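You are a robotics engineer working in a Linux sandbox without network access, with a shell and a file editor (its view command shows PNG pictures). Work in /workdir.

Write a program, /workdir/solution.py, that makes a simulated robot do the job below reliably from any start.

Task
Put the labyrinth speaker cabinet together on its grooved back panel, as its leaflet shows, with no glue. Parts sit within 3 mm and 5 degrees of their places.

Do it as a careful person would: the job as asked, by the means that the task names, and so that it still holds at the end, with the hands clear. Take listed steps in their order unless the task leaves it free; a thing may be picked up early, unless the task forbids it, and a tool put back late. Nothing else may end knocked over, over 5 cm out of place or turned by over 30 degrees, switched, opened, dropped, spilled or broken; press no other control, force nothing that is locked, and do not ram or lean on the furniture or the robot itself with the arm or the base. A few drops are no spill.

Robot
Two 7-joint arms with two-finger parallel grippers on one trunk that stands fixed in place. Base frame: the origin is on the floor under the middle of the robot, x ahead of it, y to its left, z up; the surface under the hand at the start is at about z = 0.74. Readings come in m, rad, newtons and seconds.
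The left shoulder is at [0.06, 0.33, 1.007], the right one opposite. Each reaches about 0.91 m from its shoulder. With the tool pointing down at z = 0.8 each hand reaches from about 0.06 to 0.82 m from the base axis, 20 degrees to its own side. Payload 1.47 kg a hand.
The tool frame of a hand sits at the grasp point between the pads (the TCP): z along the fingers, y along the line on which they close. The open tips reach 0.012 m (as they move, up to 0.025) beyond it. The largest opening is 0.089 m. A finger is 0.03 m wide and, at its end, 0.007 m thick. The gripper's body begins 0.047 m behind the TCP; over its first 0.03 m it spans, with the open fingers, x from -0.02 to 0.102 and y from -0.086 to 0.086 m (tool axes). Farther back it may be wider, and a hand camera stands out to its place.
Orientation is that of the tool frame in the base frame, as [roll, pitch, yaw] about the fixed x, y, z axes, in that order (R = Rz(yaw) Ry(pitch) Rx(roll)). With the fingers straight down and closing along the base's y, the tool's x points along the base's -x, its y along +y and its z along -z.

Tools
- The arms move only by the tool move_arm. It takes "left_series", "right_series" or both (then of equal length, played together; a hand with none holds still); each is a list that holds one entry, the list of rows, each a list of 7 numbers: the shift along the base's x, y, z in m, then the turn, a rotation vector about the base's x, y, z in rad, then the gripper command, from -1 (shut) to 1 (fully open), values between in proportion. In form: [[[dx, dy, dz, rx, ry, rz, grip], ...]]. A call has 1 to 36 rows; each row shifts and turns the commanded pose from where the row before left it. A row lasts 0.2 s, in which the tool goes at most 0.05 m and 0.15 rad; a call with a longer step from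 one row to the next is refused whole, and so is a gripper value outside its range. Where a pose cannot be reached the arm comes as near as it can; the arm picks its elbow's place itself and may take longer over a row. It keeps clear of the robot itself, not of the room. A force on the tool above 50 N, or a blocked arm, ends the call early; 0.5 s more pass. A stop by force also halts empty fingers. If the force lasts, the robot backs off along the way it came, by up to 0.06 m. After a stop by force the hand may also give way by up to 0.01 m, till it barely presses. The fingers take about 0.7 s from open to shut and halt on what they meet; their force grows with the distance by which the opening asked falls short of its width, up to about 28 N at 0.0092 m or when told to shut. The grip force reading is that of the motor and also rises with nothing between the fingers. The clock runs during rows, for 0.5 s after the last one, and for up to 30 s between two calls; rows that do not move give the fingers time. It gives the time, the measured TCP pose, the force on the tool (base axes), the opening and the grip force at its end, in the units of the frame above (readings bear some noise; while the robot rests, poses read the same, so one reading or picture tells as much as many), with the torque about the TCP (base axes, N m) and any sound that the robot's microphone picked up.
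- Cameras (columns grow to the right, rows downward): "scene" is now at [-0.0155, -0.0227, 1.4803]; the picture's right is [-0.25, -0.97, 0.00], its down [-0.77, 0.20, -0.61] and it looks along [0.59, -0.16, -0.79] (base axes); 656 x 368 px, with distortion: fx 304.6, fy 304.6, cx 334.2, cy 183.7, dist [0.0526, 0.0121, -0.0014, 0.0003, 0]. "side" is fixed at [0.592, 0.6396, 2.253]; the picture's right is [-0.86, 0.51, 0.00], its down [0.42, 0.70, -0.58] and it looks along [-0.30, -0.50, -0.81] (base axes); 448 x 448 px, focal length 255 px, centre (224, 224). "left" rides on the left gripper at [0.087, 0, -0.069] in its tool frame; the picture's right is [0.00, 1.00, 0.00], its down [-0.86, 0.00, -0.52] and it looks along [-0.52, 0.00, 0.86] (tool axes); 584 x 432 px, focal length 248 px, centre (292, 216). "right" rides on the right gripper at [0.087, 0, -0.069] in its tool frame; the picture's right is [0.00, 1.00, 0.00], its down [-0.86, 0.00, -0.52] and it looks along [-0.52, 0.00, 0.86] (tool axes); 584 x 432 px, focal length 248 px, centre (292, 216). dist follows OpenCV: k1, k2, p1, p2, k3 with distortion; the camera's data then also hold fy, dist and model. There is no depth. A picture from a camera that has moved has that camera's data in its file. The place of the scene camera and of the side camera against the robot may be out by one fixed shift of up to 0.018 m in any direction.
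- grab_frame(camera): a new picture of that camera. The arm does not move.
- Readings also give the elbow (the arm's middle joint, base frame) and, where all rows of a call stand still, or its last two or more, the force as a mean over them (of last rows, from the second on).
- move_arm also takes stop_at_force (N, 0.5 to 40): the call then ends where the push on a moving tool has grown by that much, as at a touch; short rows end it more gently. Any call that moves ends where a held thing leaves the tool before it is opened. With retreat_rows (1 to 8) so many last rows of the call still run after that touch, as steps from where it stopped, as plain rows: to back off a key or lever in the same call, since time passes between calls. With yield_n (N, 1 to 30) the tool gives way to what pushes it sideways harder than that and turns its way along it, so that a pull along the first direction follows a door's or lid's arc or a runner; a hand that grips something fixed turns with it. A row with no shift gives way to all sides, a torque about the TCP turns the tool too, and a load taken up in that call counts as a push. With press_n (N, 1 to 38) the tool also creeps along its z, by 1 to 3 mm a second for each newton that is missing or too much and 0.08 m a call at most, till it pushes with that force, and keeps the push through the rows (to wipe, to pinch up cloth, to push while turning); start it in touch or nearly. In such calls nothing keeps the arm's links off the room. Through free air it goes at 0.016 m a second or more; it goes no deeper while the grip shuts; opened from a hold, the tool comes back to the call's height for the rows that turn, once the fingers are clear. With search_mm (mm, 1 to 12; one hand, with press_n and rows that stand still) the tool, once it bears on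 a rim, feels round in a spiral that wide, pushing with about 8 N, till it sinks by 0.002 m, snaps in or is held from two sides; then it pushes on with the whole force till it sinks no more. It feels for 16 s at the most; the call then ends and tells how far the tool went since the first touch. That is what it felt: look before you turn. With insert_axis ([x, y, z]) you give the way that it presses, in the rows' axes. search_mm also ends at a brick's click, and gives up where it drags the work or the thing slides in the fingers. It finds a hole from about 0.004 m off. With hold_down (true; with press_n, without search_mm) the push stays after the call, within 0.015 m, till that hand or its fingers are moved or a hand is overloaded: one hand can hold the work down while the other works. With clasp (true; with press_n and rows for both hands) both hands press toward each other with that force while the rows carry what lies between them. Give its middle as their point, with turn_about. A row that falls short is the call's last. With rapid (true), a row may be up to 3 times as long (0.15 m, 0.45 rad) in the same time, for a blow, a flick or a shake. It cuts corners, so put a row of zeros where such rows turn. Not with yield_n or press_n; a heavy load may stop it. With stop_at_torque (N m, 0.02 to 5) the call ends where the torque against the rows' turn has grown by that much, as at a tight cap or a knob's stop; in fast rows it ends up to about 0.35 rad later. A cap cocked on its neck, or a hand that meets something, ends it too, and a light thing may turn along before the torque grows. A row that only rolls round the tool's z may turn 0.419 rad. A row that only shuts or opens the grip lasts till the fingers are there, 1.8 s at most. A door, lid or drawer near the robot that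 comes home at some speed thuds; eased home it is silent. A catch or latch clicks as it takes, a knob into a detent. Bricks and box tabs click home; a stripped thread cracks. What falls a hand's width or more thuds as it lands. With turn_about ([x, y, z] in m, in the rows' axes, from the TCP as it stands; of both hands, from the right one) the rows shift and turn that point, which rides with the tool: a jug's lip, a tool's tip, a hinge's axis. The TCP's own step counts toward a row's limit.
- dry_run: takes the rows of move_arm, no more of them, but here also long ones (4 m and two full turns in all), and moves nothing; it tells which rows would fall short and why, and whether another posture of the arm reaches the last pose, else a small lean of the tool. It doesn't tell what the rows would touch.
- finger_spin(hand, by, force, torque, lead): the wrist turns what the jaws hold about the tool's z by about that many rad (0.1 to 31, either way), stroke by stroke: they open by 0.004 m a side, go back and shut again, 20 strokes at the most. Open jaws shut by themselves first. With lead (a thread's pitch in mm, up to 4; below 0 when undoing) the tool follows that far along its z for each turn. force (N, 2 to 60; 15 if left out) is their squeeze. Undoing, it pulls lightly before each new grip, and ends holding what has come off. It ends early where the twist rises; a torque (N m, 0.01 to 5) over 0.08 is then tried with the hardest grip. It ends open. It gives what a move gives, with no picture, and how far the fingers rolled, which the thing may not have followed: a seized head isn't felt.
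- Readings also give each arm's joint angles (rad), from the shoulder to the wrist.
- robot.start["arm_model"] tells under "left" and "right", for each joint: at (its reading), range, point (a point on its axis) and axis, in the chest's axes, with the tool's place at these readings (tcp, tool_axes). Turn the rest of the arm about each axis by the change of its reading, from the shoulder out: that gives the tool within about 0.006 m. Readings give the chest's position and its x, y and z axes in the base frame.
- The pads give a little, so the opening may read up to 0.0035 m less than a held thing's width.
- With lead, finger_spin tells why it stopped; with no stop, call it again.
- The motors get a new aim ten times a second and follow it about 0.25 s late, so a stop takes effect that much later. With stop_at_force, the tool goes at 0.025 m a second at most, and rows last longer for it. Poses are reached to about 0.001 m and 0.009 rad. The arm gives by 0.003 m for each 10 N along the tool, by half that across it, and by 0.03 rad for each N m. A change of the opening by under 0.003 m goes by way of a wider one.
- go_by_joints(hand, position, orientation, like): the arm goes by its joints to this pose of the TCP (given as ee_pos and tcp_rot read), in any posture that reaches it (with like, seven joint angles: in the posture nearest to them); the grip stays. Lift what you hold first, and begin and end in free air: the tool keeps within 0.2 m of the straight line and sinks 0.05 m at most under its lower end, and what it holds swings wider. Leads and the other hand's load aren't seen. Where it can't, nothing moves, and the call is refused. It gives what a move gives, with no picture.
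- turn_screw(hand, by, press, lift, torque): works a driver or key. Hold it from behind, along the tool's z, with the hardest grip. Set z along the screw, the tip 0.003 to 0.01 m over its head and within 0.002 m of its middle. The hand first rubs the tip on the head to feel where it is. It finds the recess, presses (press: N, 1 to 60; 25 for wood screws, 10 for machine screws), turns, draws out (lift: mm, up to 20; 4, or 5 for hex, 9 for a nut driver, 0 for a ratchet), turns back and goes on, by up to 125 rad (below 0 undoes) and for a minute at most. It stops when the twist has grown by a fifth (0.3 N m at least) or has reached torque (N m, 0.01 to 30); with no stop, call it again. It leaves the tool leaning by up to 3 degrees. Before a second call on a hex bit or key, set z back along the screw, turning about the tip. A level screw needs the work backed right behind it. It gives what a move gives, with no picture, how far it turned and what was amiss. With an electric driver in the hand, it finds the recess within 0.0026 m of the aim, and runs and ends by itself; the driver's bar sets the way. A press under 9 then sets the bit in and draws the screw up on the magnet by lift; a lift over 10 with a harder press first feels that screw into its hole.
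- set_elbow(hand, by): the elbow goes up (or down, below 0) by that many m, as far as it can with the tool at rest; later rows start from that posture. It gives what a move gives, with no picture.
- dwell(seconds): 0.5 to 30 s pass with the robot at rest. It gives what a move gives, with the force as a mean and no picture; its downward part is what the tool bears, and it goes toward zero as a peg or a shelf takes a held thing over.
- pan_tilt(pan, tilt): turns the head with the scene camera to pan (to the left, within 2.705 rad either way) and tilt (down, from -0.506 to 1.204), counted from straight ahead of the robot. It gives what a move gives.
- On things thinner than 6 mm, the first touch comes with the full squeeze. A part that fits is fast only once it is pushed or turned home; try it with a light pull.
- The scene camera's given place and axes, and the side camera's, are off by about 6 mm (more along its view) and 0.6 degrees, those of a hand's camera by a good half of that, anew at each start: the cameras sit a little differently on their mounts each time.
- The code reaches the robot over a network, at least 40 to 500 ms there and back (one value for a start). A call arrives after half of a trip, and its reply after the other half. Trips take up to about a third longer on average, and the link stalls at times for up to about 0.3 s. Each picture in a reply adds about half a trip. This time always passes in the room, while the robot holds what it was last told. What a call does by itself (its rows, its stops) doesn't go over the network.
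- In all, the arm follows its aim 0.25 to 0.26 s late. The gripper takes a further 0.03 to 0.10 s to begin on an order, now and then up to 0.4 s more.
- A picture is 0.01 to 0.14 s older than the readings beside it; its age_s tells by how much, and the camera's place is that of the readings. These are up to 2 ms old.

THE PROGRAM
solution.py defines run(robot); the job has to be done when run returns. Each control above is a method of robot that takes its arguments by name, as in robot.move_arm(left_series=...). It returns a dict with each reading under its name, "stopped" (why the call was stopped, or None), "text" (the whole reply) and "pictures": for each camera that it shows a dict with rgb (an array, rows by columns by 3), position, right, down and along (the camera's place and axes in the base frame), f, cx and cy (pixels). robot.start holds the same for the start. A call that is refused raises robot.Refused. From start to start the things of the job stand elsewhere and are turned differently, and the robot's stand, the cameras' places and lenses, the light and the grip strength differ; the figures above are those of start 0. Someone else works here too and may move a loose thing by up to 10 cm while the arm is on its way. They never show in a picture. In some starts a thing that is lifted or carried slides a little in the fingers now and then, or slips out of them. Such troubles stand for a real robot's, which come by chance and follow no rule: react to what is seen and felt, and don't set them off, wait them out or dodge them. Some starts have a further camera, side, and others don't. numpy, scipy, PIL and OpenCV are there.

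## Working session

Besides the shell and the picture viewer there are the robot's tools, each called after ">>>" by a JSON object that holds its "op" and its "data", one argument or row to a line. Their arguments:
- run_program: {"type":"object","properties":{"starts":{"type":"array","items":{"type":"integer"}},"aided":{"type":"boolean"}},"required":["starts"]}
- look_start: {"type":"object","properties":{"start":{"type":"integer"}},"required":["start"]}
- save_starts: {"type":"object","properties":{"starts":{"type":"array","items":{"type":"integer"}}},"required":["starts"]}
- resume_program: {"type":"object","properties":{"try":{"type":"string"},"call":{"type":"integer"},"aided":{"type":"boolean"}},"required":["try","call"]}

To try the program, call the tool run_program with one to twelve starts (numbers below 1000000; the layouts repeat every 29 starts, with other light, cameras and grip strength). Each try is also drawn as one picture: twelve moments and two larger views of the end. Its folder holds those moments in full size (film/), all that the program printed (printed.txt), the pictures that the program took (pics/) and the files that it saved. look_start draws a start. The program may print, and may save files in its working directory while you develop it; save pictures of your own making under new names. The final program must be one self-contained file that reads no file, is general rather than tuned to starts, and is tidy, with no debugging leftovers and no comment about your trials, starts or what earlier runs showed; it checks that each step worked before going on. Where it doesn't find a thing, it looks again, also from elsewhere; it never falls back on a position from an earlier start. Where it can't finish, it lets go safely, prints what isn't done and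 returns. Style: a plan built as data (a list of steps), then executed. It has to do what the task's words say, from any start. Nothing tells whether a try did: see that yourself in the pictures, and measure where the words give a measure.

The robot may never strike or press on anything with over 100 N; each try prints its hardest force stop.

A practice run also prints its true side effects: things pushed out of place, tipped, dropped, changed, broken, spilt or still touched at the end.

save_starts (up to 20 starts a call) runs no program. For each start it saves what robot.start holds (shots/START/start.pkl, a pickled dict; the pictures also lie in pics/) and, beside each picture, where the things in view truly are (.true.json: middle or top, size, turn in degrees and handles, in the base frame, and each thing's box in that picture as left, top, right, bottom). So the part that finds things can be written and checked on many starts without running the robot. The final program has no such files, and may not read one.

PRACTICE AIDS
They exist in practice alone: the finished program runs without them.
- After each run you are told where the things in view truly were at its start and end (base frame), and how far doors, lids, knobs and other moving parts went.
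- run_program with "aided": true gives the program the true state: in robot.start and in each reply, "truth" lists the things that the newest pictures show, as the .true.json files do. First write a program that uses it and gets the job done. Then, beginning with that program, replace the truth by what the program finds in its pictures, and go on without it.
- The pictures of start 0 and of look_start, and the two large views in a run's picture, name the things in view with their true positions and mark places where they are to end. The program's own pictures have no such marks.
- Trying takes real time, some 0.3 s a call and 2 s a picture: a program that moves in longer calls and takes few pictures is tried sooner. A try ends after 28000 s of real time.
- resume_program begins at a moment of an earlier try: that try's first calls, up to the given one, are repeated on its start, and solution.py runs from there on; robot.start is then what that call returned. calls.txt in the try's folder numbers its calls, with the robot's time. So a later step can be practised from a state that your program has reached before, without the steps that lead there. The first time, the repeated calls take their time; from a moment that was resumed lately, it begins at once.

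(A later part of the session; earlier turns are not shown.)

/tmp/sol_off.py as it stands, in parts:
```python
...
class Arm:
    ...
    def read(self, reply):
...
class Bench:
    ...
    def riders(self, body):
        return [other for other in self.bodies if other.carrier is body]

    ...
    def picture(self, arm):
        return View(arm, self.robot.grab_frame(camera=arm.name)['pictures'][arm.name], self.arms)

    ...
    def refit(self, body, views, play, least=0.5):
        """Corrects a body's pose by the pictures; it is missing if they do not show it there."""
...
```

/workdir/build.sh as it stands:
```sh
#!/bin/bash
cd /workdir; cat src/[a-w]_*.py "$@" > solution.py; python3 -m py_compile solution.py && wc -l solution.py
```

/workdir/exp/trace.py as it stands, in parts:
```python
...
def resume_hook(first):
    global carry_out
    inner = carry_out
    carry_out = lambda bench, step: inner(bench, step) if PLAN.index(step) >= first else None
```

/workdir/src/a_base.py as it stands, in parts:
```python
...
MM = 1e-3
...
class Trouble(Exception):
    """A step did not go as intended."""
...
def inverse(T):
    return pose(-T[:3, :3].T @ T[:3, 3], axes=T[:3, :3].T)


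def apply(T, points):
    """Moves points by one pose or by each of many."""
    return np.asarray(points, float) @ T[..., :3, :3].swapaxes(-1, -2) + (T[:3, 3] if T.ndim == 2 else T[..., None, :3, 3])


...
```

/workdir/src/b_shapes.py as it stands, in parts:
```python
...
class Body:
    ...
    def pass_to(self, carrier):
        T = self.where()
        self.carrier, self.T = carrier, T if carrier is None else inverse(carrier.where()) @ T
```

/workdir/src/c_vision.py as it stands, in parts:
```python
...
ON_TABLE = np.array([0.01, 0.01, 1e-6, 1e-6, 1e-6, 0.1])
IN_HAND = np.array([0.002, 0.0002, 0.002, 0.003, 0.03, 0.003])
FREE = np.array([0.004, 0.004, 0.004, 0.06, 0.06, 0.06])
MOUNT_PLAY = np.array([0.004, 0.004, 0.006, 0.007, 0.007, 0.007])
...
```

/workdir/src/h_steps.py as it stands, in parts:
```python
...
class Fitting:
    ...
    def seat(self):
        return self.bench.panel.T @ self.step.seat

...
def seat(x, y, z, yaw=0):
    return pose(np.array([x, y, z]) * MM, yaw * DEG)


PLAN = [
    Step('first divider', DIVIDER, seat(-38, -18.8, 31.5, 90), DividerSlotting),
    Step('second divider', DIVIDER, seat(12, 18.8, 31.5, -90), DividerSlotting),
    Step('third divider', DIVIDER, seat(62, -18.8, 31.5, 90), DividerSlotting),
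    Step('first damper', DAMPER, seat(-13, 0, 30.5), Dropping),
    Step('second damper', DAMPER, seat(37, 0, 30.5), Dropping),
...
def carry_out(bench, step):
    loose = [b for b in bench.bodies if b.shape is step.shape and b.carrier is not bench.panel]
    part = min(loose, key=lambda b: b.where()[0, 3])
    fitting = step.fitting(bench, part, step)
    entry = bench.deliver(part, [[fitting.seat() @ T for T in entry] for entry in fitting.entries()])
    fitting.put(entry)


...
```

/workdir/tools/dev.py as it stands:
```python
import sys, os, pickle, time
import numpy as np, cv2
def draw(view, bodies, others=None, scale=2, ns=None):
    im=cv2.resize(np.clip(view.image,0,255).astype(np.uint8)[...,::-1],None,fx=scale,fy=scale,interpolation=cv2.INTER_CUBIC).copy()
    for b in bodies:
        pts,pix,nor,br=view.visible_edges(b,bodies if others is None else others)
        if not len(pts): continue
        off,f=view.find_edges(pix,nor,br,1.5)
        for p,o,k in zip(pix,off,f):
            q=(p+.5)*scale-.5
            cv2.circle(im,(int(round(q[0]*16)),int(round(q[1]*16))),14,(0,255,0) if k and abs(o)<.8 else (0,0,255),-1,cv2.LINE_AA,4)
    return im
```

```bash
cd /workdir && cat src/g_bench.py src/h_steps.py exp/trace.py
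```

```text
# ---------------------------------------------------------------- the bench: looking, moving, picking

KIT = [(PANEL, 0.0075, []), (BAFFLE, 0.034, []), (RACK, 0.01, IN_RACK), (BLOCK, 0.01, IN_BLOCK),
       (DAMPER, 0.023, []), (DAMPER, 0.023, [])]
SURVEY_EYES = {'left': [(0.47, 0.01, 1.18), (0.65, 0.19, 1.15), (0.67, 0.37, 1.15)],
               'right': [(0.47, -0.05, 1.18), (0.65, -0.25, 1.15), (0.62, -0.47, 1.15)]}
# Heading from the arm's bearing, pitch, distance, and where the camera aims beside the panel's middle.
CALIBRATION_LOOKS = [(30, 10, 0.26, (0, 0.11, 0)), (100, 0, 0.17, (0, -0.06, 0)), (170, 15, 0.22, (-0.03, 0.1, 0)),
                     (200, -15, 0.19, (0, 0, 0)), (250, 0, 0.25, (0, -0.11, 0))]
OPEN_AIR_X = 0.66


def looking_at(point, heading, pitch, distance):
    """The tool pose whose camera sees the point from that distance, clear of the fingers."""
    axes = spin(UP * heading) @ spin((0, pitch, 0)) @ DOWNWARD
    camera = pose(axes=axes) @ CAMERA_MOUNT
    return pose(point - unit(camera[:3, 2] - 0.2 * camera[:3, 1]) * distance - camera[:3, 3], axes=axes)


class Bench:
    def __init__(self, robot):
        self.robot = robot
        self.arms = [Arm(robot, name, self.report) for name in ('left', 'right')]
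        self.bodies, self.missing, self.failed_grasps = [], [], []
        self.panel = self.clutter = None

    def report(self, reply):
        for arm in self.arms:
            arm.read(reply)

    def other(self, arm):
        return self.arms[arm is self.arms[0]]

    def riders(self, body):
        return [other for other in self.bodies if other.carrier is body]

    # -------- moving

    def above_all(self, arm, T):
        """The pose raised till the hand and its load pass over everything, and within reach."""
        points = gripper_points(WIDEST if arm.grip > 0.07 else 0.03)
        if arm.load:
            points = np.vstack([points, apply(arm.load.T, arm.load.shape.corners)])
        tops = [apply(b.where(), b.shape.corners)[:, 2].max() for b in self.bodies if not isinstance(b.carrier, Arm)]
        lack = max(tops + [0.81]) + 0.02 - apply(T, points)[:, 2].min()
        return arm.within_reach(raised(T, max(lack, 0)))

    def travel(self, arm, goal, alone=True):
        """Goes up, over and down to a pose, turning only where there is room."""
        if alone:
            self.park(self.other(arm))
        start, end = self.above_all(arm, arm.aim), self.above_all(arm, goal)
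        turning = np.linalg.norm(gap(start, end)[1]) > 0.4
        first, last = [shifted(T, AXES[0] * min(OPEN_AIR_X - T[0, 3], 0) * turning) for T in (start, end)]
        rise = arm.line(arm.aim, start, 0.02) + [start]
        over = arm.line(start, first) + [self.above_all(arm, T) for T in arm.swing(first, last)] + arm.line(last, end)
        sink = [end] + arm.line(end, goal, 0.02)
        if arm.can_follow(rise + over + sink):
            stop = arm.send(rise + over + sink)
        else:
            first, last = [arm.within_reach(raised(T, 0.07), 0.02) for T in (first, last)]
            stop = (arm.send(rise + arm.line(start, first)) or arm.fly(last)
                    or arm.send(arm.line(last, end, 0.03) + sink))
        if stop:
            self.failed_grasps.append((arm, goal))
            raise Trouble(f'the {arm.name} arm did not get there: {stop}')

    def park(self, arm):
        if np.linalg.norm(gap(arm.aim, arm.parking)[0]) > 0.1:
            self.travel(arm, arm.parking, alone=False)

    def bad_luck(self, arm, tools):
        """An extra cost for tool poses near those that have failed."""
        cost = np.zeros(tools.shape[:-2])
        for hand, T in self.failed_grasps:
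            near = np.linalg.norm(tools[..., :3, 3] - T[:3, 3], axis=-1) < 0.09
            cost += 3 * (hand is arm) * near * (np.abs(tools[..., :3, :3] - T[:3, :3]).max((-1, -2)) < 0.15)
        return cost

    # -------- looking

    def picture(self, arm):
        return View(arm, self.robot.grab_frame(camera=arm.name)['pictures'][arm.name], self.arms)

    def look(self, arm, T, alone=True):
        self.travel(arm, self.above_all(arm, arm.within_reach(T, 0.02)), alone)
        return self.picture(arm)

    def survey(self):
        """Pictures of the whole table from above."""
        views = []
        for arm in self.arms:
            if not arm.load:
                arm.grip = WIDEST
                axes = spin(UP * arm.side * 90 * DEG) @ spin((0, 20 * DEG, 0)) @ DOWNWARD
                views += [self.look(arm, pose(eye - axes @ CAMERA_MOUNT[:3, 3], axes=axes)) for eye in SURVEY_EYES[arm.name]]
        return views

    def calibrate(self):
        """Finds how each camera sits on its hand, by looking at the panel from all round."""
        views, middle = [], self.panel.T[:3, 3]
        for arm in self.arms[::-1]:
            for turn, pitch, distance, aside in CALIBRATION_LOOKS:
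                heading = arm.bearing(pose(middle, axes=DOWNWARD)) + arm.side * turn * DEG
                views.append(self.look(arm, looking_at(middle + spin(UP * heading) @ aside, heading, pitch * DEG, distance)))
        fit(self.panel, views, self.bodies, ON_TABLE, (12, 10, 8, 6, 4, 3, 2, 1.5, 1.5), self.arms)
        checks = [fit(replace(self.panel), [view], self.bodies, ON_TABLE * 1e-3, (1.5,)) for view in views]
        if min(check.support for check in checks if check.count > 100) < 0.45:
            raise Missing(self.panel)

    def search(self, body, riders, views, area=BENCH):
        """Looks for a body that stands as before, at any place and turn. Tells whether it was found."""
        shape = composite(body.shape, [(r.shape, r.T) for r in riders]) if riders else body.shape
        sights = [Sight(view, self.bodies) for view in views]
        step = np.clip(shape.half.max() / 12, 5 * MM, 8 * MM)
        poses, scores = climb(shape, scatter(shape, body.T[:3, :3], body.T[2, 3], sights, step, area), sights, step)
        if not len(poses) or scores[0] < 0.4:
            return False
        body.T = poses[0]
        self.bodies += [body] + riders
        fit(body, views, self.bodies, reaches=(4, 3, 2, 1.5))
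        return True

    def find_kit(self):
        views = self.survey()
        for arm in self.arms:
            warmth = np.concatenate([view.warmth[:245].ravel() for view in views if view.arm is arm])
            arm.cast = np.median(warmth[np.abs(warmth) < 0.3])
        for shape, height, riders in KIT:
            body = Body(shape, pose(UP * (TABLE + height)))
            if not self.search(body, [Body(s, T.copy(), body) for s, T in riders], views):
                raise Trouble(f'found no {shape.name}')
            if shape is PANEL:
                self.panel = body
                fit(body, views, self.bodies, ON_TABLE, (8, 6, 4, 3, 2), self.arms)
                self.calibrate()
            if shape is BAFFLE:
                self.bodies.append(Body(REST, body.T @ UNDER_BAFFLE))
        self.clutter = Clutter([Sight(view, self.bodies) for view in views])

    def refit(self, body, views, play, least=0.5):
        """Corrects a body's pose by the pictures; it is missing if they do not show it there."""
        before = body.T.copy()
        for reaches in ((5, 3, 2, 1.5, 1.5), (14, 10, 7, 5, 3, 2, 1.5, 1.5)):
            body.T = before.copy()
            if fit(body, views, self.bodies, play, reaches).support >= least:
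                return
        body.T = before
        raise Missing(body)

    # -------- picking and setting down

    def close_on(self, arm, part, grasp):
        """From the look at a part to holding it."""
        tool = part.where() @ grasp.T
        arm.move(backed(tool, 0.035), still=0)
        if arm.feel(tool, 6):
            self.failed_grasps.append((arm, tool))
            raise Missing(part, 'is in the way of the fingers')
        arm.settle(tool, MM, tries=2)
        arm.set_grip(0)
        if not -4.5 * MM < arm.opening - grasp.width < 2 * MM:
            self.failed_grasps.append((arm, tool))
            raise Missing(part, 'is not between the fingers')
        if isinstance(part.carrier, Arm):
            part.carrier.load = None
        part.pass_to(arm)
        nominal = inverse(grasp.T)
        shift, turn = gap(nominal, part.T)
        part.T = pose(nominal[:3, 3] + shift * (1, 0, 1), axes=spin(turn * (0, 1, 0)) @ nominal[:3, :3])
        arm.load, arm.grasp = part, grasp

    def pick(self, part, arm, grasp, symmetry):
        part.T = part.T @ symmetry
        arm.grip = grasp.opening
        self.travel(arm, arm.within_reach(backed(part.where() @ grasp.T, 0.075)))
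        level = np.abs(part.where()[2, :3]).max() > 1 - 1e-7
        self.refit(part, [self.picture(arm)], ON_TABLE if level else FREE)
        self.close_on(arm, part, grasp)
        if arm.feel(arm.within_reach(raised(arm.aim, 0.016), 0.002), 15):
            raise Trouble(f'the {part.shape.name} is caught')

    def release(self, arm, spare=0.012):
        """Opens the fingers a little and draws them back along themselves."""
        part = arm.let_go()
        arm.set_grip(arm.grasp.width + spare)
        arm.feel(backed(arm.aim, 0.012), 8)
        arm.move(arm.within_reach(backed(arm.aim, 0.06)))
        return part

    def set_down(self, part, stand):
        arm = part.carrier
        self.travel(arm, self.above_all(arm, stand @ inverse(part.T)))
        self.refit(part, [self.picture(arm)], IN_HAND)
        tool = stand @ inverse(part.T)
        arm.move(raised(tool, 0.012))
        arm.feel(raised(tool, -0.004), 3)
        self.release(arm)
        part.T = pose(np.r_[part.T[:2, 3], stand[2, 3]], axes=stand[:3, :3])

    def hand_over(self, part, grasp, offer):
        giver, taker = part.carrier, self.other(part.carrier)
        self.travel(giver, offer @ inverse(part.T))
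        taker.grip = grasp.opening
        self.travel(taker, backed(part.where() @ grasp.T, 0.12), alone=False)
        taker.move(backed(part.where() @ grasp.T, 0.07))
        self.refit(part, [self.picture(taker), self.picture(giver)], IN_HAND * 2)
        self.close_on(taker, part, grasp)
        giver.set_grip(giver.grasp.opening)
        giver.move(backed(giver.aim, 0.1))

    def deliver(self, part, entries):
        """Gets the part into a hand that can take it through one of the entries, and returns that one's index."""
        for _ in range(8):
            planner = Planner(self, part, entries)
            if not isinstance(part.carrier, Arm):
                self.pick(part, *planner.choose_pick())
                continue
            move, symmetry, target = planner.choose_move()
            part.T = part.T @ inverse(symmetry)
            if move == 'enter':
                return target
            if move == 'set down':
                self.set_down(part, target)
            else:
                self.hand_over(part, *target)
        raise Trouble(f'could not get the {part.shape.name} into the right grasp')


# ---------------------------------------------------------------- putting parts in their places

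GROOVE_DEPTH = 6 * MM
PRESS_DOWN = dict(insert_axis=[0, 0, -1])


class Fitting:
    """A way to put a part in its seat. Poses here are those of the part, relative to the seat."""

    def __init__(self, bench, part, step):
        self.bench, self.part, self.step = bench, part, step

    @property
    def arm(self):
        return self.part.carrier

    def seat(self):
        return self.bench.panel.T @ self.step.seat

    def tool(self, T):
        return self.seat() @ T @ inverse(self.part.T)

    def offset(self):
        return inverse(self.seat()) @ self.part.where()

    def look(self):
        view = self.bench.picture(self.arm)
        self.bench.refit(self.part, [view], IN_HAND)
        self.bench.refit(self.bench.panel, [view], ON_TABLE)

    def come_over(self, T):
        """Brings the part over the pose T, looks, and sinks it to there."""
        self.bench.travel(self.arm, self.bench.above_all(self.arm, self.tool(T)))
        self.look()
        self.arm.move(self.bench.above_all(self.arm, self.tool(T)), still=0)

    def leave(self):
        """Lets go, and checks from above that the part sits in its place."""
        arm, part = self.arm, self.part
        self.bench.release(arm, 0.01)
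        view = self.bench.picture(arm)
        self.bench.refit(self.bench.panel, [view], ON_TABLE)
        self.bench.refit(part, [view], FREE)
        part.pass_to(self.bench.panel)
        error = inverse(self.step.seat) @ part.T
        if np.linalg.norm(apply(error, part.shape.corners) - part.shape.corners, axis=1).max() > 3 * MM:
            raise Trouble(f'the {part.shape.name} does not sit in its place')
        part.T = self.step.seat.copy()


class Slotting(Fitting):
    """A board enters its groove tilted, one bottom edge first, slides till that edge meets the
    groove's side, and is then set upright. Stations: along, across (mm), roll, pitch (degrees)."""
    sides = (1, -1)
    before, stations = (), ()

    def tilted(self, side, station, height):
        along, across, roll, pitch = station
        corner = self.part.shape.half * (1, side, -1)
        return (pose((along * MM, side * across * MM, height)) @ turned_about(corner, (0, pitch * DEG, 0))
                @ turned_about(corner, (-side * roll * DEG, 0, 0)))

    def entries(self):
        return [[self.tilted(side, self.stations[0], GROOVE_DEPTH), np.eye(4)] for side in self.sides]

    def corner_heights(self):
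        return apply(self.offset(), self.part.shape.corners[::2])[:, 2] + self.part.shape.half[2]

    def put(self, entry):
        side, arm = self.sides[entry], self.arm
        route = self.before + self.stations[:1]
        self.come_over(self.tilted(side, route[0], 0.012))
        arm.move(self.tool(self.tilted(side, route[0], 0.022)), still=0)
        for _ in range(4):
            if arm.feel(self.tool(self.tilted(side, route[0], 0.011)), 5):
                raise Trouble(f'something is in the way of the {self.part.shape.name}')
            self.look()
            for station in route:
                arm.settle(self.tool(self.tilted(side, station, GROOVE_DEPTH + 2 * MM)), lever=0.1)
            arm.feel(self.tool(self.tilted(side, self.stations[0], 0)), 2)
            height = self.corner_heights().min()
            poses = [self.tool(self.tilted(side, station, height)) for station in self.stations]
            path = [T for a, b in zip(poses, poses[1:]) for T in arm.line(a, b, 0.006) + [b] * 2]
            arm.aim = poses[0]
            arm.send(path, still=3, press_n=4, **PRESS_DOWN)
            if self.corner_heights().mean() < 2 * MM:
                arm.send([], still=5, press_n=10, **PRESS_DOWN)
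                return self.leave()
            arm.feel(raised(arm.aim, 0.011), 8)
        raise Trouble(f'the {self.part.shape.name} does not go into its groove')


class DividerSlotting(Slotting):
    stations = ((-2, -1.5, 12, 0), (-2, 1, 12, 0), (-2, 0.3, 0, 0), (1, 0, 0, 0), (0, 0, 0, 0))


class ShortWallSlotting(Slotting):
    stations = ((0, -2, 12, 0), (0, 1, 12, 0), (0, 0, 0, 0))


class LongWallSlotting(Slotting):
    """It leans outwards, and first squares the ends of the boards that already stand."""
    sides = (1,)
    before = ((-1.5, 5, 12, 1),)
    stations = ((-1.5, -1.5, 12, 1), (1, -1.5, 12, 1), (0.3, 0.7, 12, 0), (0, 0, 0, 0))


class Dropping(Fitting):
    """A damper is lowered between two dividers."""

    def entries(self):
        return [[np.eye(4)]]

    def put(self, entry):
        self.come_over(np.eye(4))
        for aside in (0, 0, 1, -1, 2, -2):
            self.arm.feel(self.tool(pose((0, 0, 0.06))), 5)
            self.look()
            self.arm.settle(self.tool(pose((aside * MM, 0, 0.057))), 0.4 * MM)
            self.arm.feel(self.tool(pose((aside * MM, 0, -0.003))), 4)
            if self.offset()[2, 3] < 2 * MM:
                return self.leave()
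            self.arm.feel(raised(self.arm.aim, 0.06 - self.offset()[2, 3]), 8)
        raise Trouble('the damper does not go between the dividers')


@dataclass(eq=False)
class Step:
    name: str
    shape: Shape
    seat: np.ndarray
    fitting: type


def seat(x, y, z, yaw=0):
    return pose(np.array([x, y, z]) * MM, yaw * DEG)


PLAN = [
    Step('first divider', DIVIDER, seat(-38, -18.8, 31.5, 90), DividerSlotting),
    Step('second divider', DIVIDER, seat(12, 18.8, 31.5, -90), DividerSlotting),
    Step('third divider', DIVIDER, seat(62, -18.8, 31.5, 90), DividerSlotting),
    Step('first damper', DAMPER, seat(-13, 0, 30.5), Dropping),
    Step('second damper', DAMPER, seat(37, 0, 30.5), Dropping),
    Step('first short wall', SHORT_WALL, seat(-109, 0, 31.5, 90), ShortWallSlotting),
    Step('second short wall', SHORT_WALL, seat(109, 0, 31.5, -90), ShortWallSlotting),
    Step('first long wall', LONG_WALL, seat(0, -69, 31.5, 180), LongWallSlotting),
    Step('second long wall', LONG_WALL, seat(0, 69, 31.5), LongWallSlotting),
]


def carry_out(bench, step):
    loose = [b for b in bench.bodies if b.shape is step.shape and b.carrier is not bench.panel]
    part = min(loose, key=lambda b: b.where()[0, 3])
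    fitting = step.fitting(bench, part, step)
    entry = bench.deliver(part, [[fitting.seat() @ T for T in entry] for entry in fitting.entries()])
    fitting.put(entry)


def run(robot):
    bench = Bench(robot)
    bench.find_kit()
    for step in PLAN:
        carry_out(bench, step)


# ================= development tracing (not part of the final program)
import sys, time, pickle, traceback, os, json
sys.path.insert(0, '/workdir/tools')
from dev import draw
np.set_printoptions(suppress=True, precision=1, linewidth=220)
LOG = open('log.txt', 'w', buffering=1)
STATE = dict(calls=0, t=0.0, pic=0, bench=None, t0=time.time())
SHAPES = {s.name: s for s in (PANEL, BAFFLE, DIVIDER, SHORT_WALL, LONG_WALL, DAMPER, DOWEL, BLOCK, RACK, REST)}


def log(*a):
    print(f"[{STATE['calls']:4d} {STATE['t']:5.0f}s {time.time() - STATE['t0']:4.0f}r]", *a, file=LOG)


def fmt(T):
    return f"{T[:3, 3] * 1000} {Rotation.from_matrix(T[:3, :3]).as_euler('xyz', degrees=True)}"


class Proxy:
    def __init__(self, robot):
        self._r = robot; self.start = robot.start; self.Refused = robot.Refused

    def __getattr__(self, name):
        def call(**k):
            STATE['calls'] += 1
            r = getattr(self._r, name)(**k)
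            STATE['t'] = r.get('time_s', STATE['t'])
            if name == 'dry_run':
                if 'fall short' in r['text']: log('   dry:', r['text'][:260].replace('\n', ' '))
            elif name != 'grab_frame':
                extra = [l[:150] for l in r['text'].split('\n') if not l.startswith(('left_', 'right_', 'time_s', 'chest', 'head', 'left joints', 'right joints'))]
                opts = {a: b for a, b in k.items() if a in ('press_n', 'stop_at_force', 'search_mm')}
                hand = k.get('hand') or ('left' if 'left_series' in k else 'right')
                if extra or name == 'go_by_joints' or 'press_n' in k:
                    b = STATE['bench']; arm = b.arms[hand == 'right']; b.report(r)
                    rel = fmt(inverse(STATE['fitting'].seat()) @ arm.load.where()) if arm.load and STATE.get('fitting') else fmt(arm.T)
                    log('   ', name, hand, opts, rel, 'F', arm.force, 'op', round(arm.opening * 1e3, 1), [e[:70] for e in extra], arm.joints if name != 'move_arm' else '')
            if 'truth' in r: STATE['truth'] = r['truth']
            return r
        return call


def dump_state(b):
    def ref(c): return None if c is None else c.name if isinstance(c, Arm) else b.bodies.index(c) if c in b.bodies else None
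    return dict(bodies=[(x.shape.name, x.T.copy(), ref(x.carrier)) for x in b.bodies], clutter=None if b.clutter is None else b.clutter.depth,
                arms={a.name: dict(mount=a.mount.copy(), cast=a.cast, T=a.T.copy(), opening=a.opening, grip=a.grip, joints=a.joints) for a in b.arms})


def load_state(b, d):
    b.bodies = [Body(SHAPES[n], T) for n, T, _ in d['bodies']]
    for x, (_, _, c) in zip(b.bodies, d['bodies']):
        x.carrier = None if c is None else b.arms[c == 'right'] if isinstance(c, str) else b.bodies[c]
    b.panel = next((x for x in b.bodies if x.shape is PANEL), None)
    if d['clutter'] is not None:
        b.clutter = Clutter.__new__(Clutter); b.clutter.depth = d['clutter']
    for a in b.arms:
        e = d['arms'][a.name]; a.mount, a.cast, a.grip = e['mount'], e['cast'], e['grip']


def wrap_method(cls, name, before=None, after=None):
    f = getattr(cls, name)
    def g(self, *a, **k):
        if before: before(self, *a, **k)
        r = f(self, *a, **k)
        if after: after(self, r, *a, **k)
        return r
    setattr(cls, name, g)


def _pic(self, view, arm):
    STATE['pic'] += 1; view.n = STATE['pic']
    os.makedirs('v', exist_ok=True)
    d = dump_state(self); d['clutter'] = None
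    d.update(arm=arm.name, tools=view.tools, f=view.focal, centre=view.centre, calls=STATE['calls'], truth=STATE.get('truth'))
    pickle.dump(d, open(f'v/{view.n:03d}.pkl', 'wb'))
    cv2.imwrite(f'v/{view.n:03d}.png', view.image.astype(np.uint8)[..., ::-1])


_fit = fit
def fit(body, views, others, play=ON_TABLE, reaches=(6, 4, 3, 2, 1.5, 1.5), calibrate=()):
    before = body.T.copy()
    r = _fit(body, views, others, play, reaches, calibrate)
    s, t = gap(before, body.T)
    if len(reaches) > 1:
        log(f'  fit {body.shape.name} v{[v.n for v in views]} r{reaches[0]} sup {r.support:.2f}/{r.count} moved {s * 1000} {t / DEG}', '' if body.carrier else '-> ' + fmt(body.T))
    return r


wrap_method(Bench, '__init__', after=lambda self, r, *a: STATE.update(bench=self))
wrap_method(Bench, 'picture', after=_pic)
wrap_method(Bench, 'calibrate', after=lambda self, r: [log('  mount', a.name, fmt(inverse(CAMERA_MOUNT) @ a.mount)) for a in self.arms])
wrap_method(Bench, 'pick', before=lambda self, p, arm, g, s: log(f' pick {p.shape.name} {arm.name} at', fmt(p.where()), 'grasp', fmt(g.T), 'spare', round(float(arm.spare_reach(p.where() @ s @ g.T)), 3), 'wrist', round(float(arm.wrist_angle(p.where() @ s @ g.T)), 2)))
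wrap_method(Bench, 'close_on', after=lambda self, r, arm, p, g: log('  holds', round(arm.opening * 1e3, 1), 'F', arm.force, 'q', arm.joints))
wrap_method(Planner, 'choose_move', after=lambda self, r: log(' move', r[0], r[2] if r[0] == 'enter' else fmt(r[2]) if r[0] == 'set down' else fmt(r[2][1]), 'value', round(float(self.value[self.part.carrier][-1]), 1)))
wrap_method(Fitting, '__init__', after=lambda self, r, *a: STATE.update(fitting=self))
wrap_method(Fitting, 'leave', before=lambda self: log('  leave', fmt(self.offset()), 'q', self.arm.joints), after=lambda self, r: log('  seated'))

_carry_out = carry_out
def carry_out(bench, step):
    log('STEP', step.name); STATE['fitting'] = None
    pickle.dump(dump_state(bench), open(f'state_{STATE["calls"]:04d}_{PLAN.index(step)}.pkl', 'wb'))
    return _carry_out(bench, step)


_run = run
def run(robot):
    try:
        if os.path.exists('/workdir/exp/resume.txt') and robot.start['time_s'] > 0:
            path = open('/workdir/exp/resume.txt').read().strip()
            d = pickle.load(open(path, 'rb'))
            STATE['calls'], first = map(int, os.path.basename(path)[6:-4].split('_'))
            Bench.find_kit = lambda self: load_state(self, d)
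            resume_hook(first)
        _run(Proxy(robot))
    except BaseException:
        log(traceback.format_exc())
        print(traceback.format_exc()[-300:])
    log('END')
    pickle.dump(dump_state(STATE['bench']), open(f'state_{STATE["calls"]:04d}_{len(PLAN)}.pkl', 'wb'))


def resume_hook(first):
    global carry_out
    inner = carry_out
    carry_out = lambda bench, step: inner(bench, step) if PLAN.index(step) >= first else None
```

```bash
cd /workdir && ls runs && cat tools/lg.sh tools/vw.py tools/off.py tools/dev.py tools/truth.py && ls runs/013_start0 | head -40
```

```text
003_start8
004_start0
005_start0
006_start0
007_start0
008_start0
009_start0
010_start0
011_start17
011_start21
012_start0
012_start12
012_start13
012_start14
012_start17
012_start18
012_start2
012_start21
012_start25
012_start27
012_start3
012_start5
013_start0
013_start14
013_start5
#!/bin/bash
# lg.sh run n : last n lines before the traceback
sed '/Traceback/,$d' /workdir/runs/$1/log.txt | tail -${2:-14} | sed -E 's/ +/ /g; s/stopped in row ([0-9]+) \((left|right) hand\): the force on the tool changed[^]]*/touch r\1/; s/-0\. /0 /g; s/-0\.\]/0]/g' | cut -c1-200
"""vw.py run n1 n2 ... : overlays of logged views (state of the next view, i.e. after the fits)"""
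import sys, os; sys.path.insert(0,'/workdir/tools')
from off import *
SHAPES = {s.name: s for s in (PANEL, BAFFLE, DIVIDER, SHORT_WALL, LONG_WALL, DAMPER, DOWEL, BLOCK, RACK, REST)}
def state(run,n,arms=None):
    d=pickle.load(open(f'/workdir/runs/{run}/v/{n:03d}.pkl','rb'))
    arms=arms or [fake('left'),fake('right')]
    for a in arms:
        e=d['arms'][a.name]; a.mount,a.cast,a.grip,a.T,a.opening=e['mount'],e['cast'],e['grip'],e['T'],e['opening']; a.load=None
    B=[Body(SHAPES[k],T) for k,T,_ in d['bodies']]
    for x,(_,_,c) in zip(B,d['bodies']): x.carrier=None if c is None else arms[c=='right'] if isinstance(c,str) else B[c]
    arm=arms[d['arm']=='right']; C=d['tools'][arm.name]@CAMERA_MOUNT
    p=dict(rgb=cv2.imread(f'/workdir/runs/{run}/v/{n:03d}.png')[...,::-1],f=d['f'],cx=d['centre'][0]+.5,cy=d['centre'][1]+.5,right=C[:3,0],down=C[:3,1],along=C[:3,2])
    v=View(arm,p,arms); v.n=n
    return v,B,arms
if __name__=='__main__':
    ims=[]; run=None
    for a in sys.argv[1:]:
        if 'start' in a: run=a; continue
        raw=a.endswith('r'); v,B,_=state(run,int(a.rstrip('r')))
        ims.append(draw(v,[] if raw else B,scale=1.5 if len(sys.argv)<7 else 1.1))
    mont(ims,'/workdir/view/m0.png',2 if len(sys.argv)<7 else 3)
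import sys, glob, pickle, time, types
sys.path.insert(0,'/workdir/tools')
src=''.join(open(f).read() for f in sorted(glob.glob('/workdir/src/[a-w]_*.py')))
open('/tmp/sol_off.py','w').write(src)
sys.path.insert(0,'/tmp')
from sol_off import *
import sol_off
from dev import draw
from mont import mont
np.set_printoptions(suppress=True, precision=2, linewidth=200)
def fake(name):
    a=Arm.__new__(Arm); a.name=name; a.side=1 if name=='left' else -1; a.shoulder=np.array([.06,.33*a.side,1.007]); a.mount=CAMERA_MOUNT.copy(); a.opening=a.grip=.089
    a.T=pose((.36,.56*a.side,1.05),axes=tool_axes(90*DEG*a.side)); return a
def load(path):
    arms=[fake('left'),fake('right')]; views=[]
    for e in pickle.load(open(path,'rb')):
        for a in arms: a.T=e['T'][a.name]; a.opening=e['opening'][a.name]
        views.append(View(arms[e['arm']=='right'],e['picture'],arms))
    return arms,views
def show(name, T):
    print(name, T[:3, 3] * 1000, Rotation.from_matrix(T[:3, :3]).as_euler('xyz', degrees=True))
STARTS=[0,2,3,5,12,13,14,17,18,21,25,27]
import sys, os, pickle, time
import numpy as np, cv2
def draw(view, bodies, others=None, scale=2, ns=None):
    im=cv2.resize(np.clip(view.image,0,255).astype(np.uint8)[...,::-1],None,fx=scale,fy=scale,interpolation=cv2.INTER_CUBIC).copy()
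    for b in bodies:
        pts,pix,nor,br=view.visible_edges(b,bodies if others is None else others)
        if not len(pts): continue
        off,f=view.find_edges(pix,nor,br,1.5)
        for p,o,k in zip(pix,off,f):
            q=(p+.5)*scale-.5
            cv2.circle(im,(int(round(q[0]*16)),int(round(q[1]*16))),14,(0,255,0) if k and abs(o)<.8 else (0,0,255),-1,cv2.LINE_AA,4)
    return im
import json,glob,pickle,numpy as np
def truth(s):
    out=[]
    for f in sorted(glob.glob(f'/workdir/shots/{s}/pics/*.true.json')):
        for t in json.load(open(f))['things']:
            if not any(o['name']==t['name'] and o['centre']==t['centre'] for o in out): out.append(t)
    return out
def start(s): return pickle.load(open(f'/workdir/shots/{s}/start.pkl','rb'))
if __name__=='__main__':
    for s in range(29):
        T=truth(s); d=start(s)
        print('==',s,d['left_ee_pos'],d['right_ee_pos'],d['chest position'],d['head pan, tilt'],list(d['pictures']))
        for t in T: print('  ',t['name'],t['centre'],t['size'],t['yaw'],t['tilt'])
calls.txt
film
film.png
log.txt
pics
printed.txt
solution.py
state_0056_0.pkl
state_0082_1.pkl
state_0109_2.pkl
state_0138_3.pkl
state_0164_4.pkl
state_0206_5.pkl
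state_0229_9.pkl
v
```

```bash
cd /workdir && tail -60 runs/013_start0/log.txt | cut -c1-230; nproc; free -g
```

```text
[ 164   263s  230r]   fit back panel v[32] r5 sup 0.84/697 moved [-0.2  0.   0. ] [0. 0. 0.] -> [495.2 -92.  747.5] [ -0.   0. -26.]
[ 164   263s  230r]   fit damper v[32] r5 sup 0.97/33 moved [ 0.  -0.2 -0.2] [-0.2 -0.4  0.3] -> [483.7 -86.8 777.6] [  0.   -0.6 -25.8]
[ 164   263s  230r]   seated
[ 164   263s  230r] STEP second damper
[ 164   263s  233r]  pick damper left at [734.7   2.7 763. ] [  0.   -0.  -19.8] grasp [ 1.7  0.  14.4] [180. -15. 180.] spare 0.038 wrist 0.37
[ 167   269s  236r]   fit damper v[33] r5 sup 0.88/74 moved [ 0.5 -0.4 -0. ] [ 0.   0.  -1.6] -> [735.2   2.2 763. ] [ -0.   -0.  158.6]
[ 173   277s  241r]   holds 46.3 F [-0.   0.1  0.1] q [ 0.7  1.1 -0.4  1.1  0.4  0.8 -0.1]
[ 174   279s  245r]  move set down [450. 120. 763.] [0. 0. 0.] value 7.2
[ 177   285s  250r]   fit damper v[34] r5 sup 1.00/48 moved [-0.3  0.  -0.1] [-0.1 -0.7  0. ] 
[ 179   289s  252r]     move_arm left {'stop_at_force': 3} [-169.1  172.5  -15. ] [-0.1 -0.1 25.7] F [-0.4  1.  -0.3] op 46.3 ['stopped in row 5 (left hand): the force on the tool changed by as much'] 
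[ 182   293s  255r]  pick damper left at [452.2 120.9 763. ] [0. 0. 0.] grasp [ 0.   0.  14.6] [180.   0. 180.] spare 0.28 wrist 0.74
[ 185   295s  257r]   fit damper v[35] r5 sup 0.80/74 moved [ 0.1  0.  -0. ] [-0.  0.  0.] -> [452.2 121.  763. ] [   0.   -0. -180.]
[ 189   301s  260r]   holds 46.0 F [-0.   0.   0.1] q [ 1.4  0.4 -0.9  2.3  0.6  0.6  0.1]
[ 190   303s  261r]  move enter 0 value 0.1
[ 193   306s  264r]   fit damper v[36] r5 sup 1.00/54 moved [0.2 0.1 0.1] [ 0.  -0.7  0. ] 
[ 193   306s  264r]   fit back panel v[36] r5 sup 0.89/515 moved [ 0.2 -0.2 -0. ] [ 0.  0. -0.] -> [495.4 -92.2 747.5] [ -0.   0. -26.]
[ 196   309s  268r]   fit damper v[37] r5 sup 1.00/54 moved [ 0.2  0.  -0.1] [0.  0.2 0. ] 
[ 196   309s  268r]   fit back panel v[37] r5 sup 0.88/484 moved [ 0.2  0.1 -0. ] [ 0.  0. -0.] -> [495.6 -92.1 747.5] [ -0.   0. -26.]
[ 202   318s  274r]     move_arm left {'stop_at_force': 4} [ 0.   0.8 -0.1] [-0.2 -0.2 -0. ] F [0.2 0.3 0.5] op 46.0 ['stopped in row 16 (left hand): the force on the tool changed by as muc'] 
[ 202   318s  274r]   leave [ 0.   0.8 -0.1] [-0.2 -0.2 -0. ] q [ 1.2  0.9 -0.6  1.4  0.6  1.  -0. ]
[ 206   322s  276r]   fit back panel v[38] r5 sup 0.87/687 moved [-0.4 -0.2  0. ] [0.  0.  0.1] -> [495.2 -92.3 747.5] [ -0.   0. -26.]
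[ 206   322s  276r]   fit damper v[38] r5 sup 1.00/33 moved [-0.1 -0.1 -0.9] [ 0.9 -0.3  0. ] -> [ 529.1 -107.7  777. ] [  0.7  -0.1 -26. ]
[ 206   322s  276r]   seated
[ 206   322s  276r] STEP first short wall
[ 206   322s  277r]  pick short wall left at [669.1 244.3 778. ] [  0.   -0.  -68.3] grasp [ 0.   0.  29.2] [180.   0. 180.] spare 0.108 wrist -0.8
[ 209   327s  280r]   fit short wall v[39] r5 sup 0.99/115 moved [ 0.3 -0.  -0. ] [ 0.  0. -0.] 
[ 213   333s  284r]   holds 12.1 F [-0.1  0.1 -0.2] q [ 0.6  0.8 -0.6  1.6  0.5  1.  -1.3]
[ 214   334s  286r]  move enter 0 value 0.0
[ 217   339s  291r]   fit short wall v[40] r5 sup 0.92/89 moved [0.  0.1 0.5] [ 0.1 -0.2  0.1] 
[ 217   339s  291r]   fit back panel v[40] r5 sup 0.86/751 moved [-0.3  0.4  0. ] [-0.   0.  -0.1] -> [494.9 -92.  747.5] [ -0.   0. -26.]
[ 221   343s  294r]   fit short wall v[41] r5 sup 0.94/88 moved [-0.4 -0.   1.4] [ 0.1  0.2 -0. ] 
[ 221   343s  294r]   fit back panel v[41] r5 sup 0.76/532 moved [0.5 0.1 0. ] [-0.   0.   0.1] -> [495.5 -91.9 747.5] [ -0.   0. -26.]
[ 223   345s  296r]     move_arm left {'stop_at_force': 2} [-1.1  4.4  2.6] [-12.1  -0.1   0.1] F [ 0.2 -0.3  0.9] op 12.1 ['stopped in row 3 (left hand): the force on the tool changed by as much'] 
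[ 224   348s  300r]     move_arm left {'press_n': 4} [-1.1  1.3 -1.8] [ 0.2  0.1 -0.2] F [-1.5  0.7  3.7] op 12.1 [] 
[ 225   350s  301r]     move_arm left {'press_n': 10} [-1.3  1.  -1.9] [ 0.2  0.1 -0.1] F [-3.1  2.8  8.4] op 12.1 [] 
[ 225   350s  301r]   leave [-1.3  1.  -1.9] [ 0.2  0.1 -0.1] q [ 1.2  0.4 -0.4  2.1  0.2  0.7 -1.3]
[ 229   355s  304r]   fit back panel v[42] r5 sup 0.80/765 moved [-1.3  0.3  0. ] [ 0. -0.  0.] -> [494.2 -91.6 747.5] [ -0.   0. -26.]
[ 229   355s  304r]   fit short wall v[42] r5 sup 0.93/100 moved [ 0.2  1.3 -0.6] [ 1.5 -1.4  0.1] -> [396.2 -43.6 776.5] [-0.4 -1.9 64. ]
[ 229   355s  304r] Traceback (most recent call last):
  File "solution.py", line 1542, in run
    _run(Proxy(robot))
    ~~~~^^^^^^^^^^^^^^
  File "solution.py", line 1426, in run
    carry_out(bench, step)
    ~~~~~~~~~^^^^^^^^^^^^^
  File "solution.py", line 1530, in carry_out
    return _carry_out(bench, step)
  File "solution.py", line 1419, in carry_out
    fitting.put(entry)
    ~~~~~~~~~~~^^^^^^^
  File "solution.py", line 1350, in put
    return self.leave()
           ~~~~~~~~~~^^
  File "solution.py", line 1492, in g
    r = f(self, *a, **k)
  File "solution.py", line 1309, in leave
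    raise Trouble(f'the {part.shape.name} does not sit in its place')
<run_path>.Trouble: the short wall does not sit in its place

[ 229   355s  304r] END
2
               total        used        free      shared  buff/cache   available
Mem:               3           0           3           0           0           3
Swap:              0           0           0
```

```bash
cd /workdir && python - <<'EOF'
import re
p='src/h_steps.py'; s=open(p).read()
s=s.replace('''        view = self.bench.picture(arm)
        self.bench.refit(self.bench.panel, [view], ON_TABLE)
        self.bench.refit(part, [view], FREE)
        part.pass_to(self.bench.panel)
        error = inverse(self.step.seat) @ part.T
        if np.linalg.norm(apply(error, part.shape.corners) - part.shape.corners, axis=1).max() > 3 * MM:
            raise Trouble(f'the {part.shape.name} does not sit in its place')
        part.T = self.step.seat.copy()
''','''        view = self.bench.picture(arm)
        part.carrier, part.T = self.bench.panel, self.step.seat.copy()
        self.bench.refit(self.bench.panel, [view], ON_TABLE)
        self.bench.refit(part, [view], SEATED)
        part.T = self.step.seat.copy()
''')
s=s.replace('''    fitting: type

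''','''    fitting: type

    def done(self, bench):
        return any(part.shape is self.shape and np.allclose(part.T, self.seat) for part in bench.riders(bench.panel))

''')
s=s.replace('''    for step in PLAN:
        carry_out(bench, step)
''','''    for step in PLAN:
        if not step.done(bench):
            carry_out(bench, step)
''')
open(p,'w').write(s)
p='src/c_vision.py'; s=open(p).read()
s=s.replace('''FREE = np.array''','''SEATED = np.array([0.0004, 0.0004, 0.0001, 0.004, 0.004, 0.004])
FREE = np.array''')
open(p,'w').write(s)
p='exp/trace.py'; s=open(p).read()
s=s.replace("            resume_hook(first)\n","")
s=s[:s.index("def resume_hook")]
open(p,'w').write(s)
EOF
./build.sh exp/trace.py; echo /workdir/runs/013_start0/state_0206_5.pkl > exp/resume.txt; sed -n 204,209p runs/013_start0/calls.txt | cut -c1-150
```

```text
1550 solution.py
204 320.6 s move_arm
205 322.2 s move_arm
206 322.3 s grab_frame
207 323.1 s dry_run
208 326.9 s move_arm
209 327.0 s grab_frame
```

>>> {"op": "resume_program", "data": {
  "try": "013_start0",
  "call": 206
}}

```text
start 0: the program ran to its end; ended at 383 s after 43 calls; force stops 0; side effects: lb end0 is still touched; picture: runs/014_start0/film.png
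truly, at the start (base frame, m): grooved back panel middle [0.498, -0.093, 0.747], turned -26.0 degrees; long wall middle [0.781, 0.288, 0.778], turned -68.0 degrees; long wall middle [0.744, 0.274, 0.778], turned -68.0 degrees; short wall middle [0.706, 0.259, 0.778], turned -68.0 degrees; short wall middle [0.669, 0.244, 0.778], turned -68.0 degrees; walnut divider middle [0.632, 0.229, 0.778], turned -68.0 degrees; walnut divider middle [0.595, 0.215, 0.778], turned -68.0 degrees; walnut divider middle [0.558, 0.2, 0.778], turned -68.0 degrees; foam damper middle [0.735, 0.003, 0.763], turned 159.0 degrees; foam damper middle [0.514, 0.1, 0.763], turned -142.0 degrees; short dowel middle [0.756, -0.167, 0.764], turned -106.0 degrees; short dowel middle [0.746, -0.202, 0.764], turned -106.0 degrees; short dowel middle [0.735, -0.236, 0.764], turned -106.0 degrees; short dowel middle [0.725, -0.271, 0.764], turned -106.0 degrees; bamboo baffle middle [0.589, -0.308, 0.774], turned -84.0 degrees; panel rest middle [0.588, -0.303, 0.754], turned -84.0 degrees
truly, at the end (base frame, m): grooved back panel middle [0.494, -0.091, 0.747], turned -26.0 degrees; long wall middle [0.781, 0.288, 0.778], turned -68.0 degrees; long wall middle [0.744, 0.274, 0.778], turned -68.0 degrees; short wall middle [0.587, -0.137, 0.797], turned -116.0 degrees; short wall middle [0.395, -0.045, 0.779], turned -116.0 degrees; walnut divider middle [0.542, -0.136, 0.779], turned 64.0 degrees; walnut divider middle [0.514, -0.078, 0.779], turned 64.0 degrees; walnut divider middle [0.451, -0.094, 0.779], turned -116.0 degrees; foam damper middle [0.528, -0.107, 0.778], turned 154.0 degrees; foam damper middle [0.482, -0.086, 0.778], turned 154.0 degrees; short dowel middle [0.756, -0.167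, 0.764], turned -106.0 degrees; short dowel middle [0.746, -0.202, 0.764], turned -106.0 degrees; short dowel middle [0.735, -0.236, 0.764], turned -106.0 degrees; short dowel middle [0.725, -0.271, 0.764], turned -106.0 degrees; bamboo baffle middle [0.589, -0.307, 0.781], turned -84.0 degrees; panel rest middle [0.588, -0.303, 0.754], turned -84.0 degrees
eturn _carry_out(bench, step)
  File "solution.py", line 1420, in carry_out
    fitting.put(entry)
    ~~~~~~~~~~~^^^^^^^
  File "solution.py", line 1336, in put
    raise Trouble(f'something is in the way of the {self.part.shape.name}')
<run_path>.Trouble: something is in the way of the short wall
```

```bash
cd /workdir && tools/lg.sh 014_start0 16; ls runs/014_start0/v | tail -3; python tools/vw.py 014_start0 4 5 5r 6 2>&1 | tail -3
```

```text
[ 221 343s 246r] fit short wall v[3] r5 sup 0.95/88 moved [-0.3 0. 1.4] [ 0. 0.2 0 ] 
[ 221 343s 246r] fit back panel v[3] r5 sup 0.75/521 moved [0.1 0.3 0. ] [ 0. 0 0.] -> [495.1 -91.8 747.5] [ 0 0. -26.]
[ 228 353s 255r] move_arm left {'press_n': 4} [-1. 1.1 -2.2] [ 0.2 0. -0.3] F [-1. 0.9 3.5] op 11.9 [] 
[ 229 354s 257r] move_arm left {'press_n': 10} [-1.1 0.6 -2.3] [ 0.2 0. -0.1] F [-2.9 2.1 9.1] op 11.9 [] 
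[ 229 354s 257r] leave [-1.1 0.6 -2.3] [ 0.2 0. -0.1] q [ 1.2 0.4 -0.4 2.1 0.2 0.7 -1.3]
[ 233 360s 261r] fit back panel v[4] r5 sup 0.76/857 moved [-1.3 0.3 0. ] [0 0 0.1] -> [493.8 -91.5 747.5] [ 0 0. -25.9]
[ 233 360s 261r] fit short wall v[4] r5 sup 0.74/118 moved [-0.2 -0.3 0 ] [ 0. 0 -0.1] 
[ 233 360s 261r] seated
[ 233 360s 261r] STEP second short wall
[ 233 360s 261r] pick short wall left at [706.3 259.1 778. ] [ 0. 0 -68.3] grasp [ 0. 0. 29.2] [180. 0. 180.] spare 0.073 wrist -0.83
[ 236 365s 264r] fit short wall v[5] r5 sup 0.94/121 moved [ 0.5 -0.2 0 ] [0. 0. 0.] 
[ 242 372s 268r] holds 12.0 F [ 0.1 -0.1 -0.1] q [ 0.5 0.9 -0.6 1.3 0.5 1.1 -1.3]
[ 243 374s 270r] move enter 1 value 1.0
[ 246 379s 275r] fit short wall v[6] r5 sup 0.98/88 moved [-0.4 0.1 1.2] [ 0.1 -0.1 0. ] 
[ 246 379s 275r] fit back panel v[6] r5 sup 0.82/692 moved [0.1 0.2 0. ] [ 0. 0. 0] -> [493.9 -91.3 747.5] [ 0 0. -26.]
[ 249 383s 278r] move_arm left {'stop_at_force': 5} [ 0.1 -4.7 16.7] [12.1 -0.5 0. ] F [-0.5 -0.5 0.4] op 12.0 ['touch r4] 
005.png
006.pkl
006.png
```

View /workdir/view/m0.png

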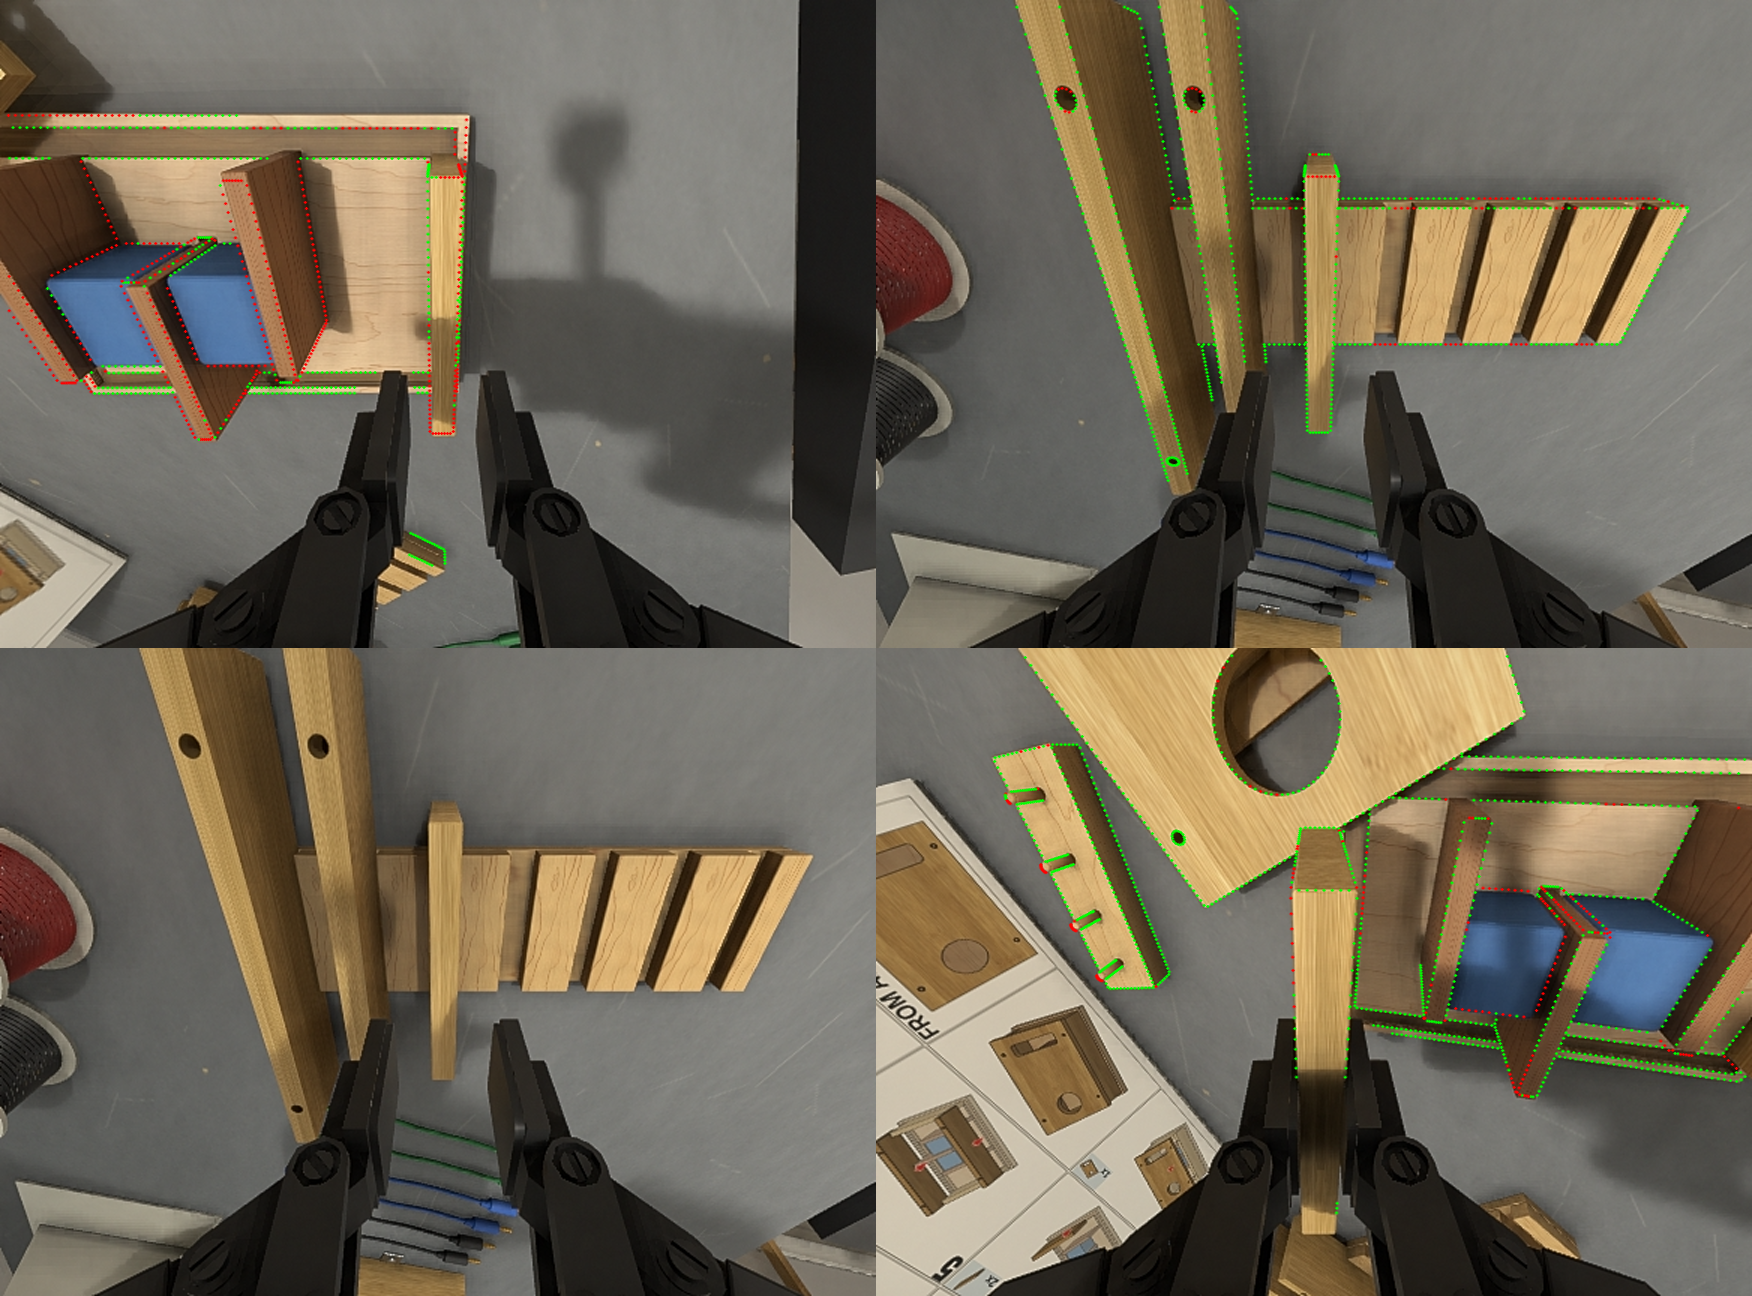

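```bash
cd /workdir && ls runs/014_start0/film; cat runs/014_start0/printed.txt | head; tail -5 runs/014_start0/calls.txt; grep -n "touch\|stopped" runs/014_start0/log.txt | tail -3 | cut -c1-400
```

```text
00_0s.png
01_19s.png
02_40s.png
03_63s.png
04_83s.png
05_129s.png
06_161s.png
07_192s.png
08_234s.png
09_276s.png
10_327s.png
11_383s.png
eturn _carry_out(bench, step)
  File "solution.py", line 1420, in carry_out
    fitting.put(entry)
    ~~~~~~~~~~~^^^^^^^
  File "solution.py", line 1336, in put
    raise Trouble(f'something is in the way of the {self.part.shape.name}')
<run_path>.Trouble: something is in the way of the short wall

245 379.3 s move_arm
246 379.4 s grab_frame
247 380.3 s move_arm
248 381.5 s move_arm
249 383.0 s move_arm
23:[ 249   383s  278r]     move_arm left {'stop_at_force': 5} [ 0.1 -4.7 16.7] [12.1 -0.5  0. ] F [-0.5 -0.5  0.4] op 12.0 ['stopped in row 4 (left hand): the force on the tool changed by as much'] 
```

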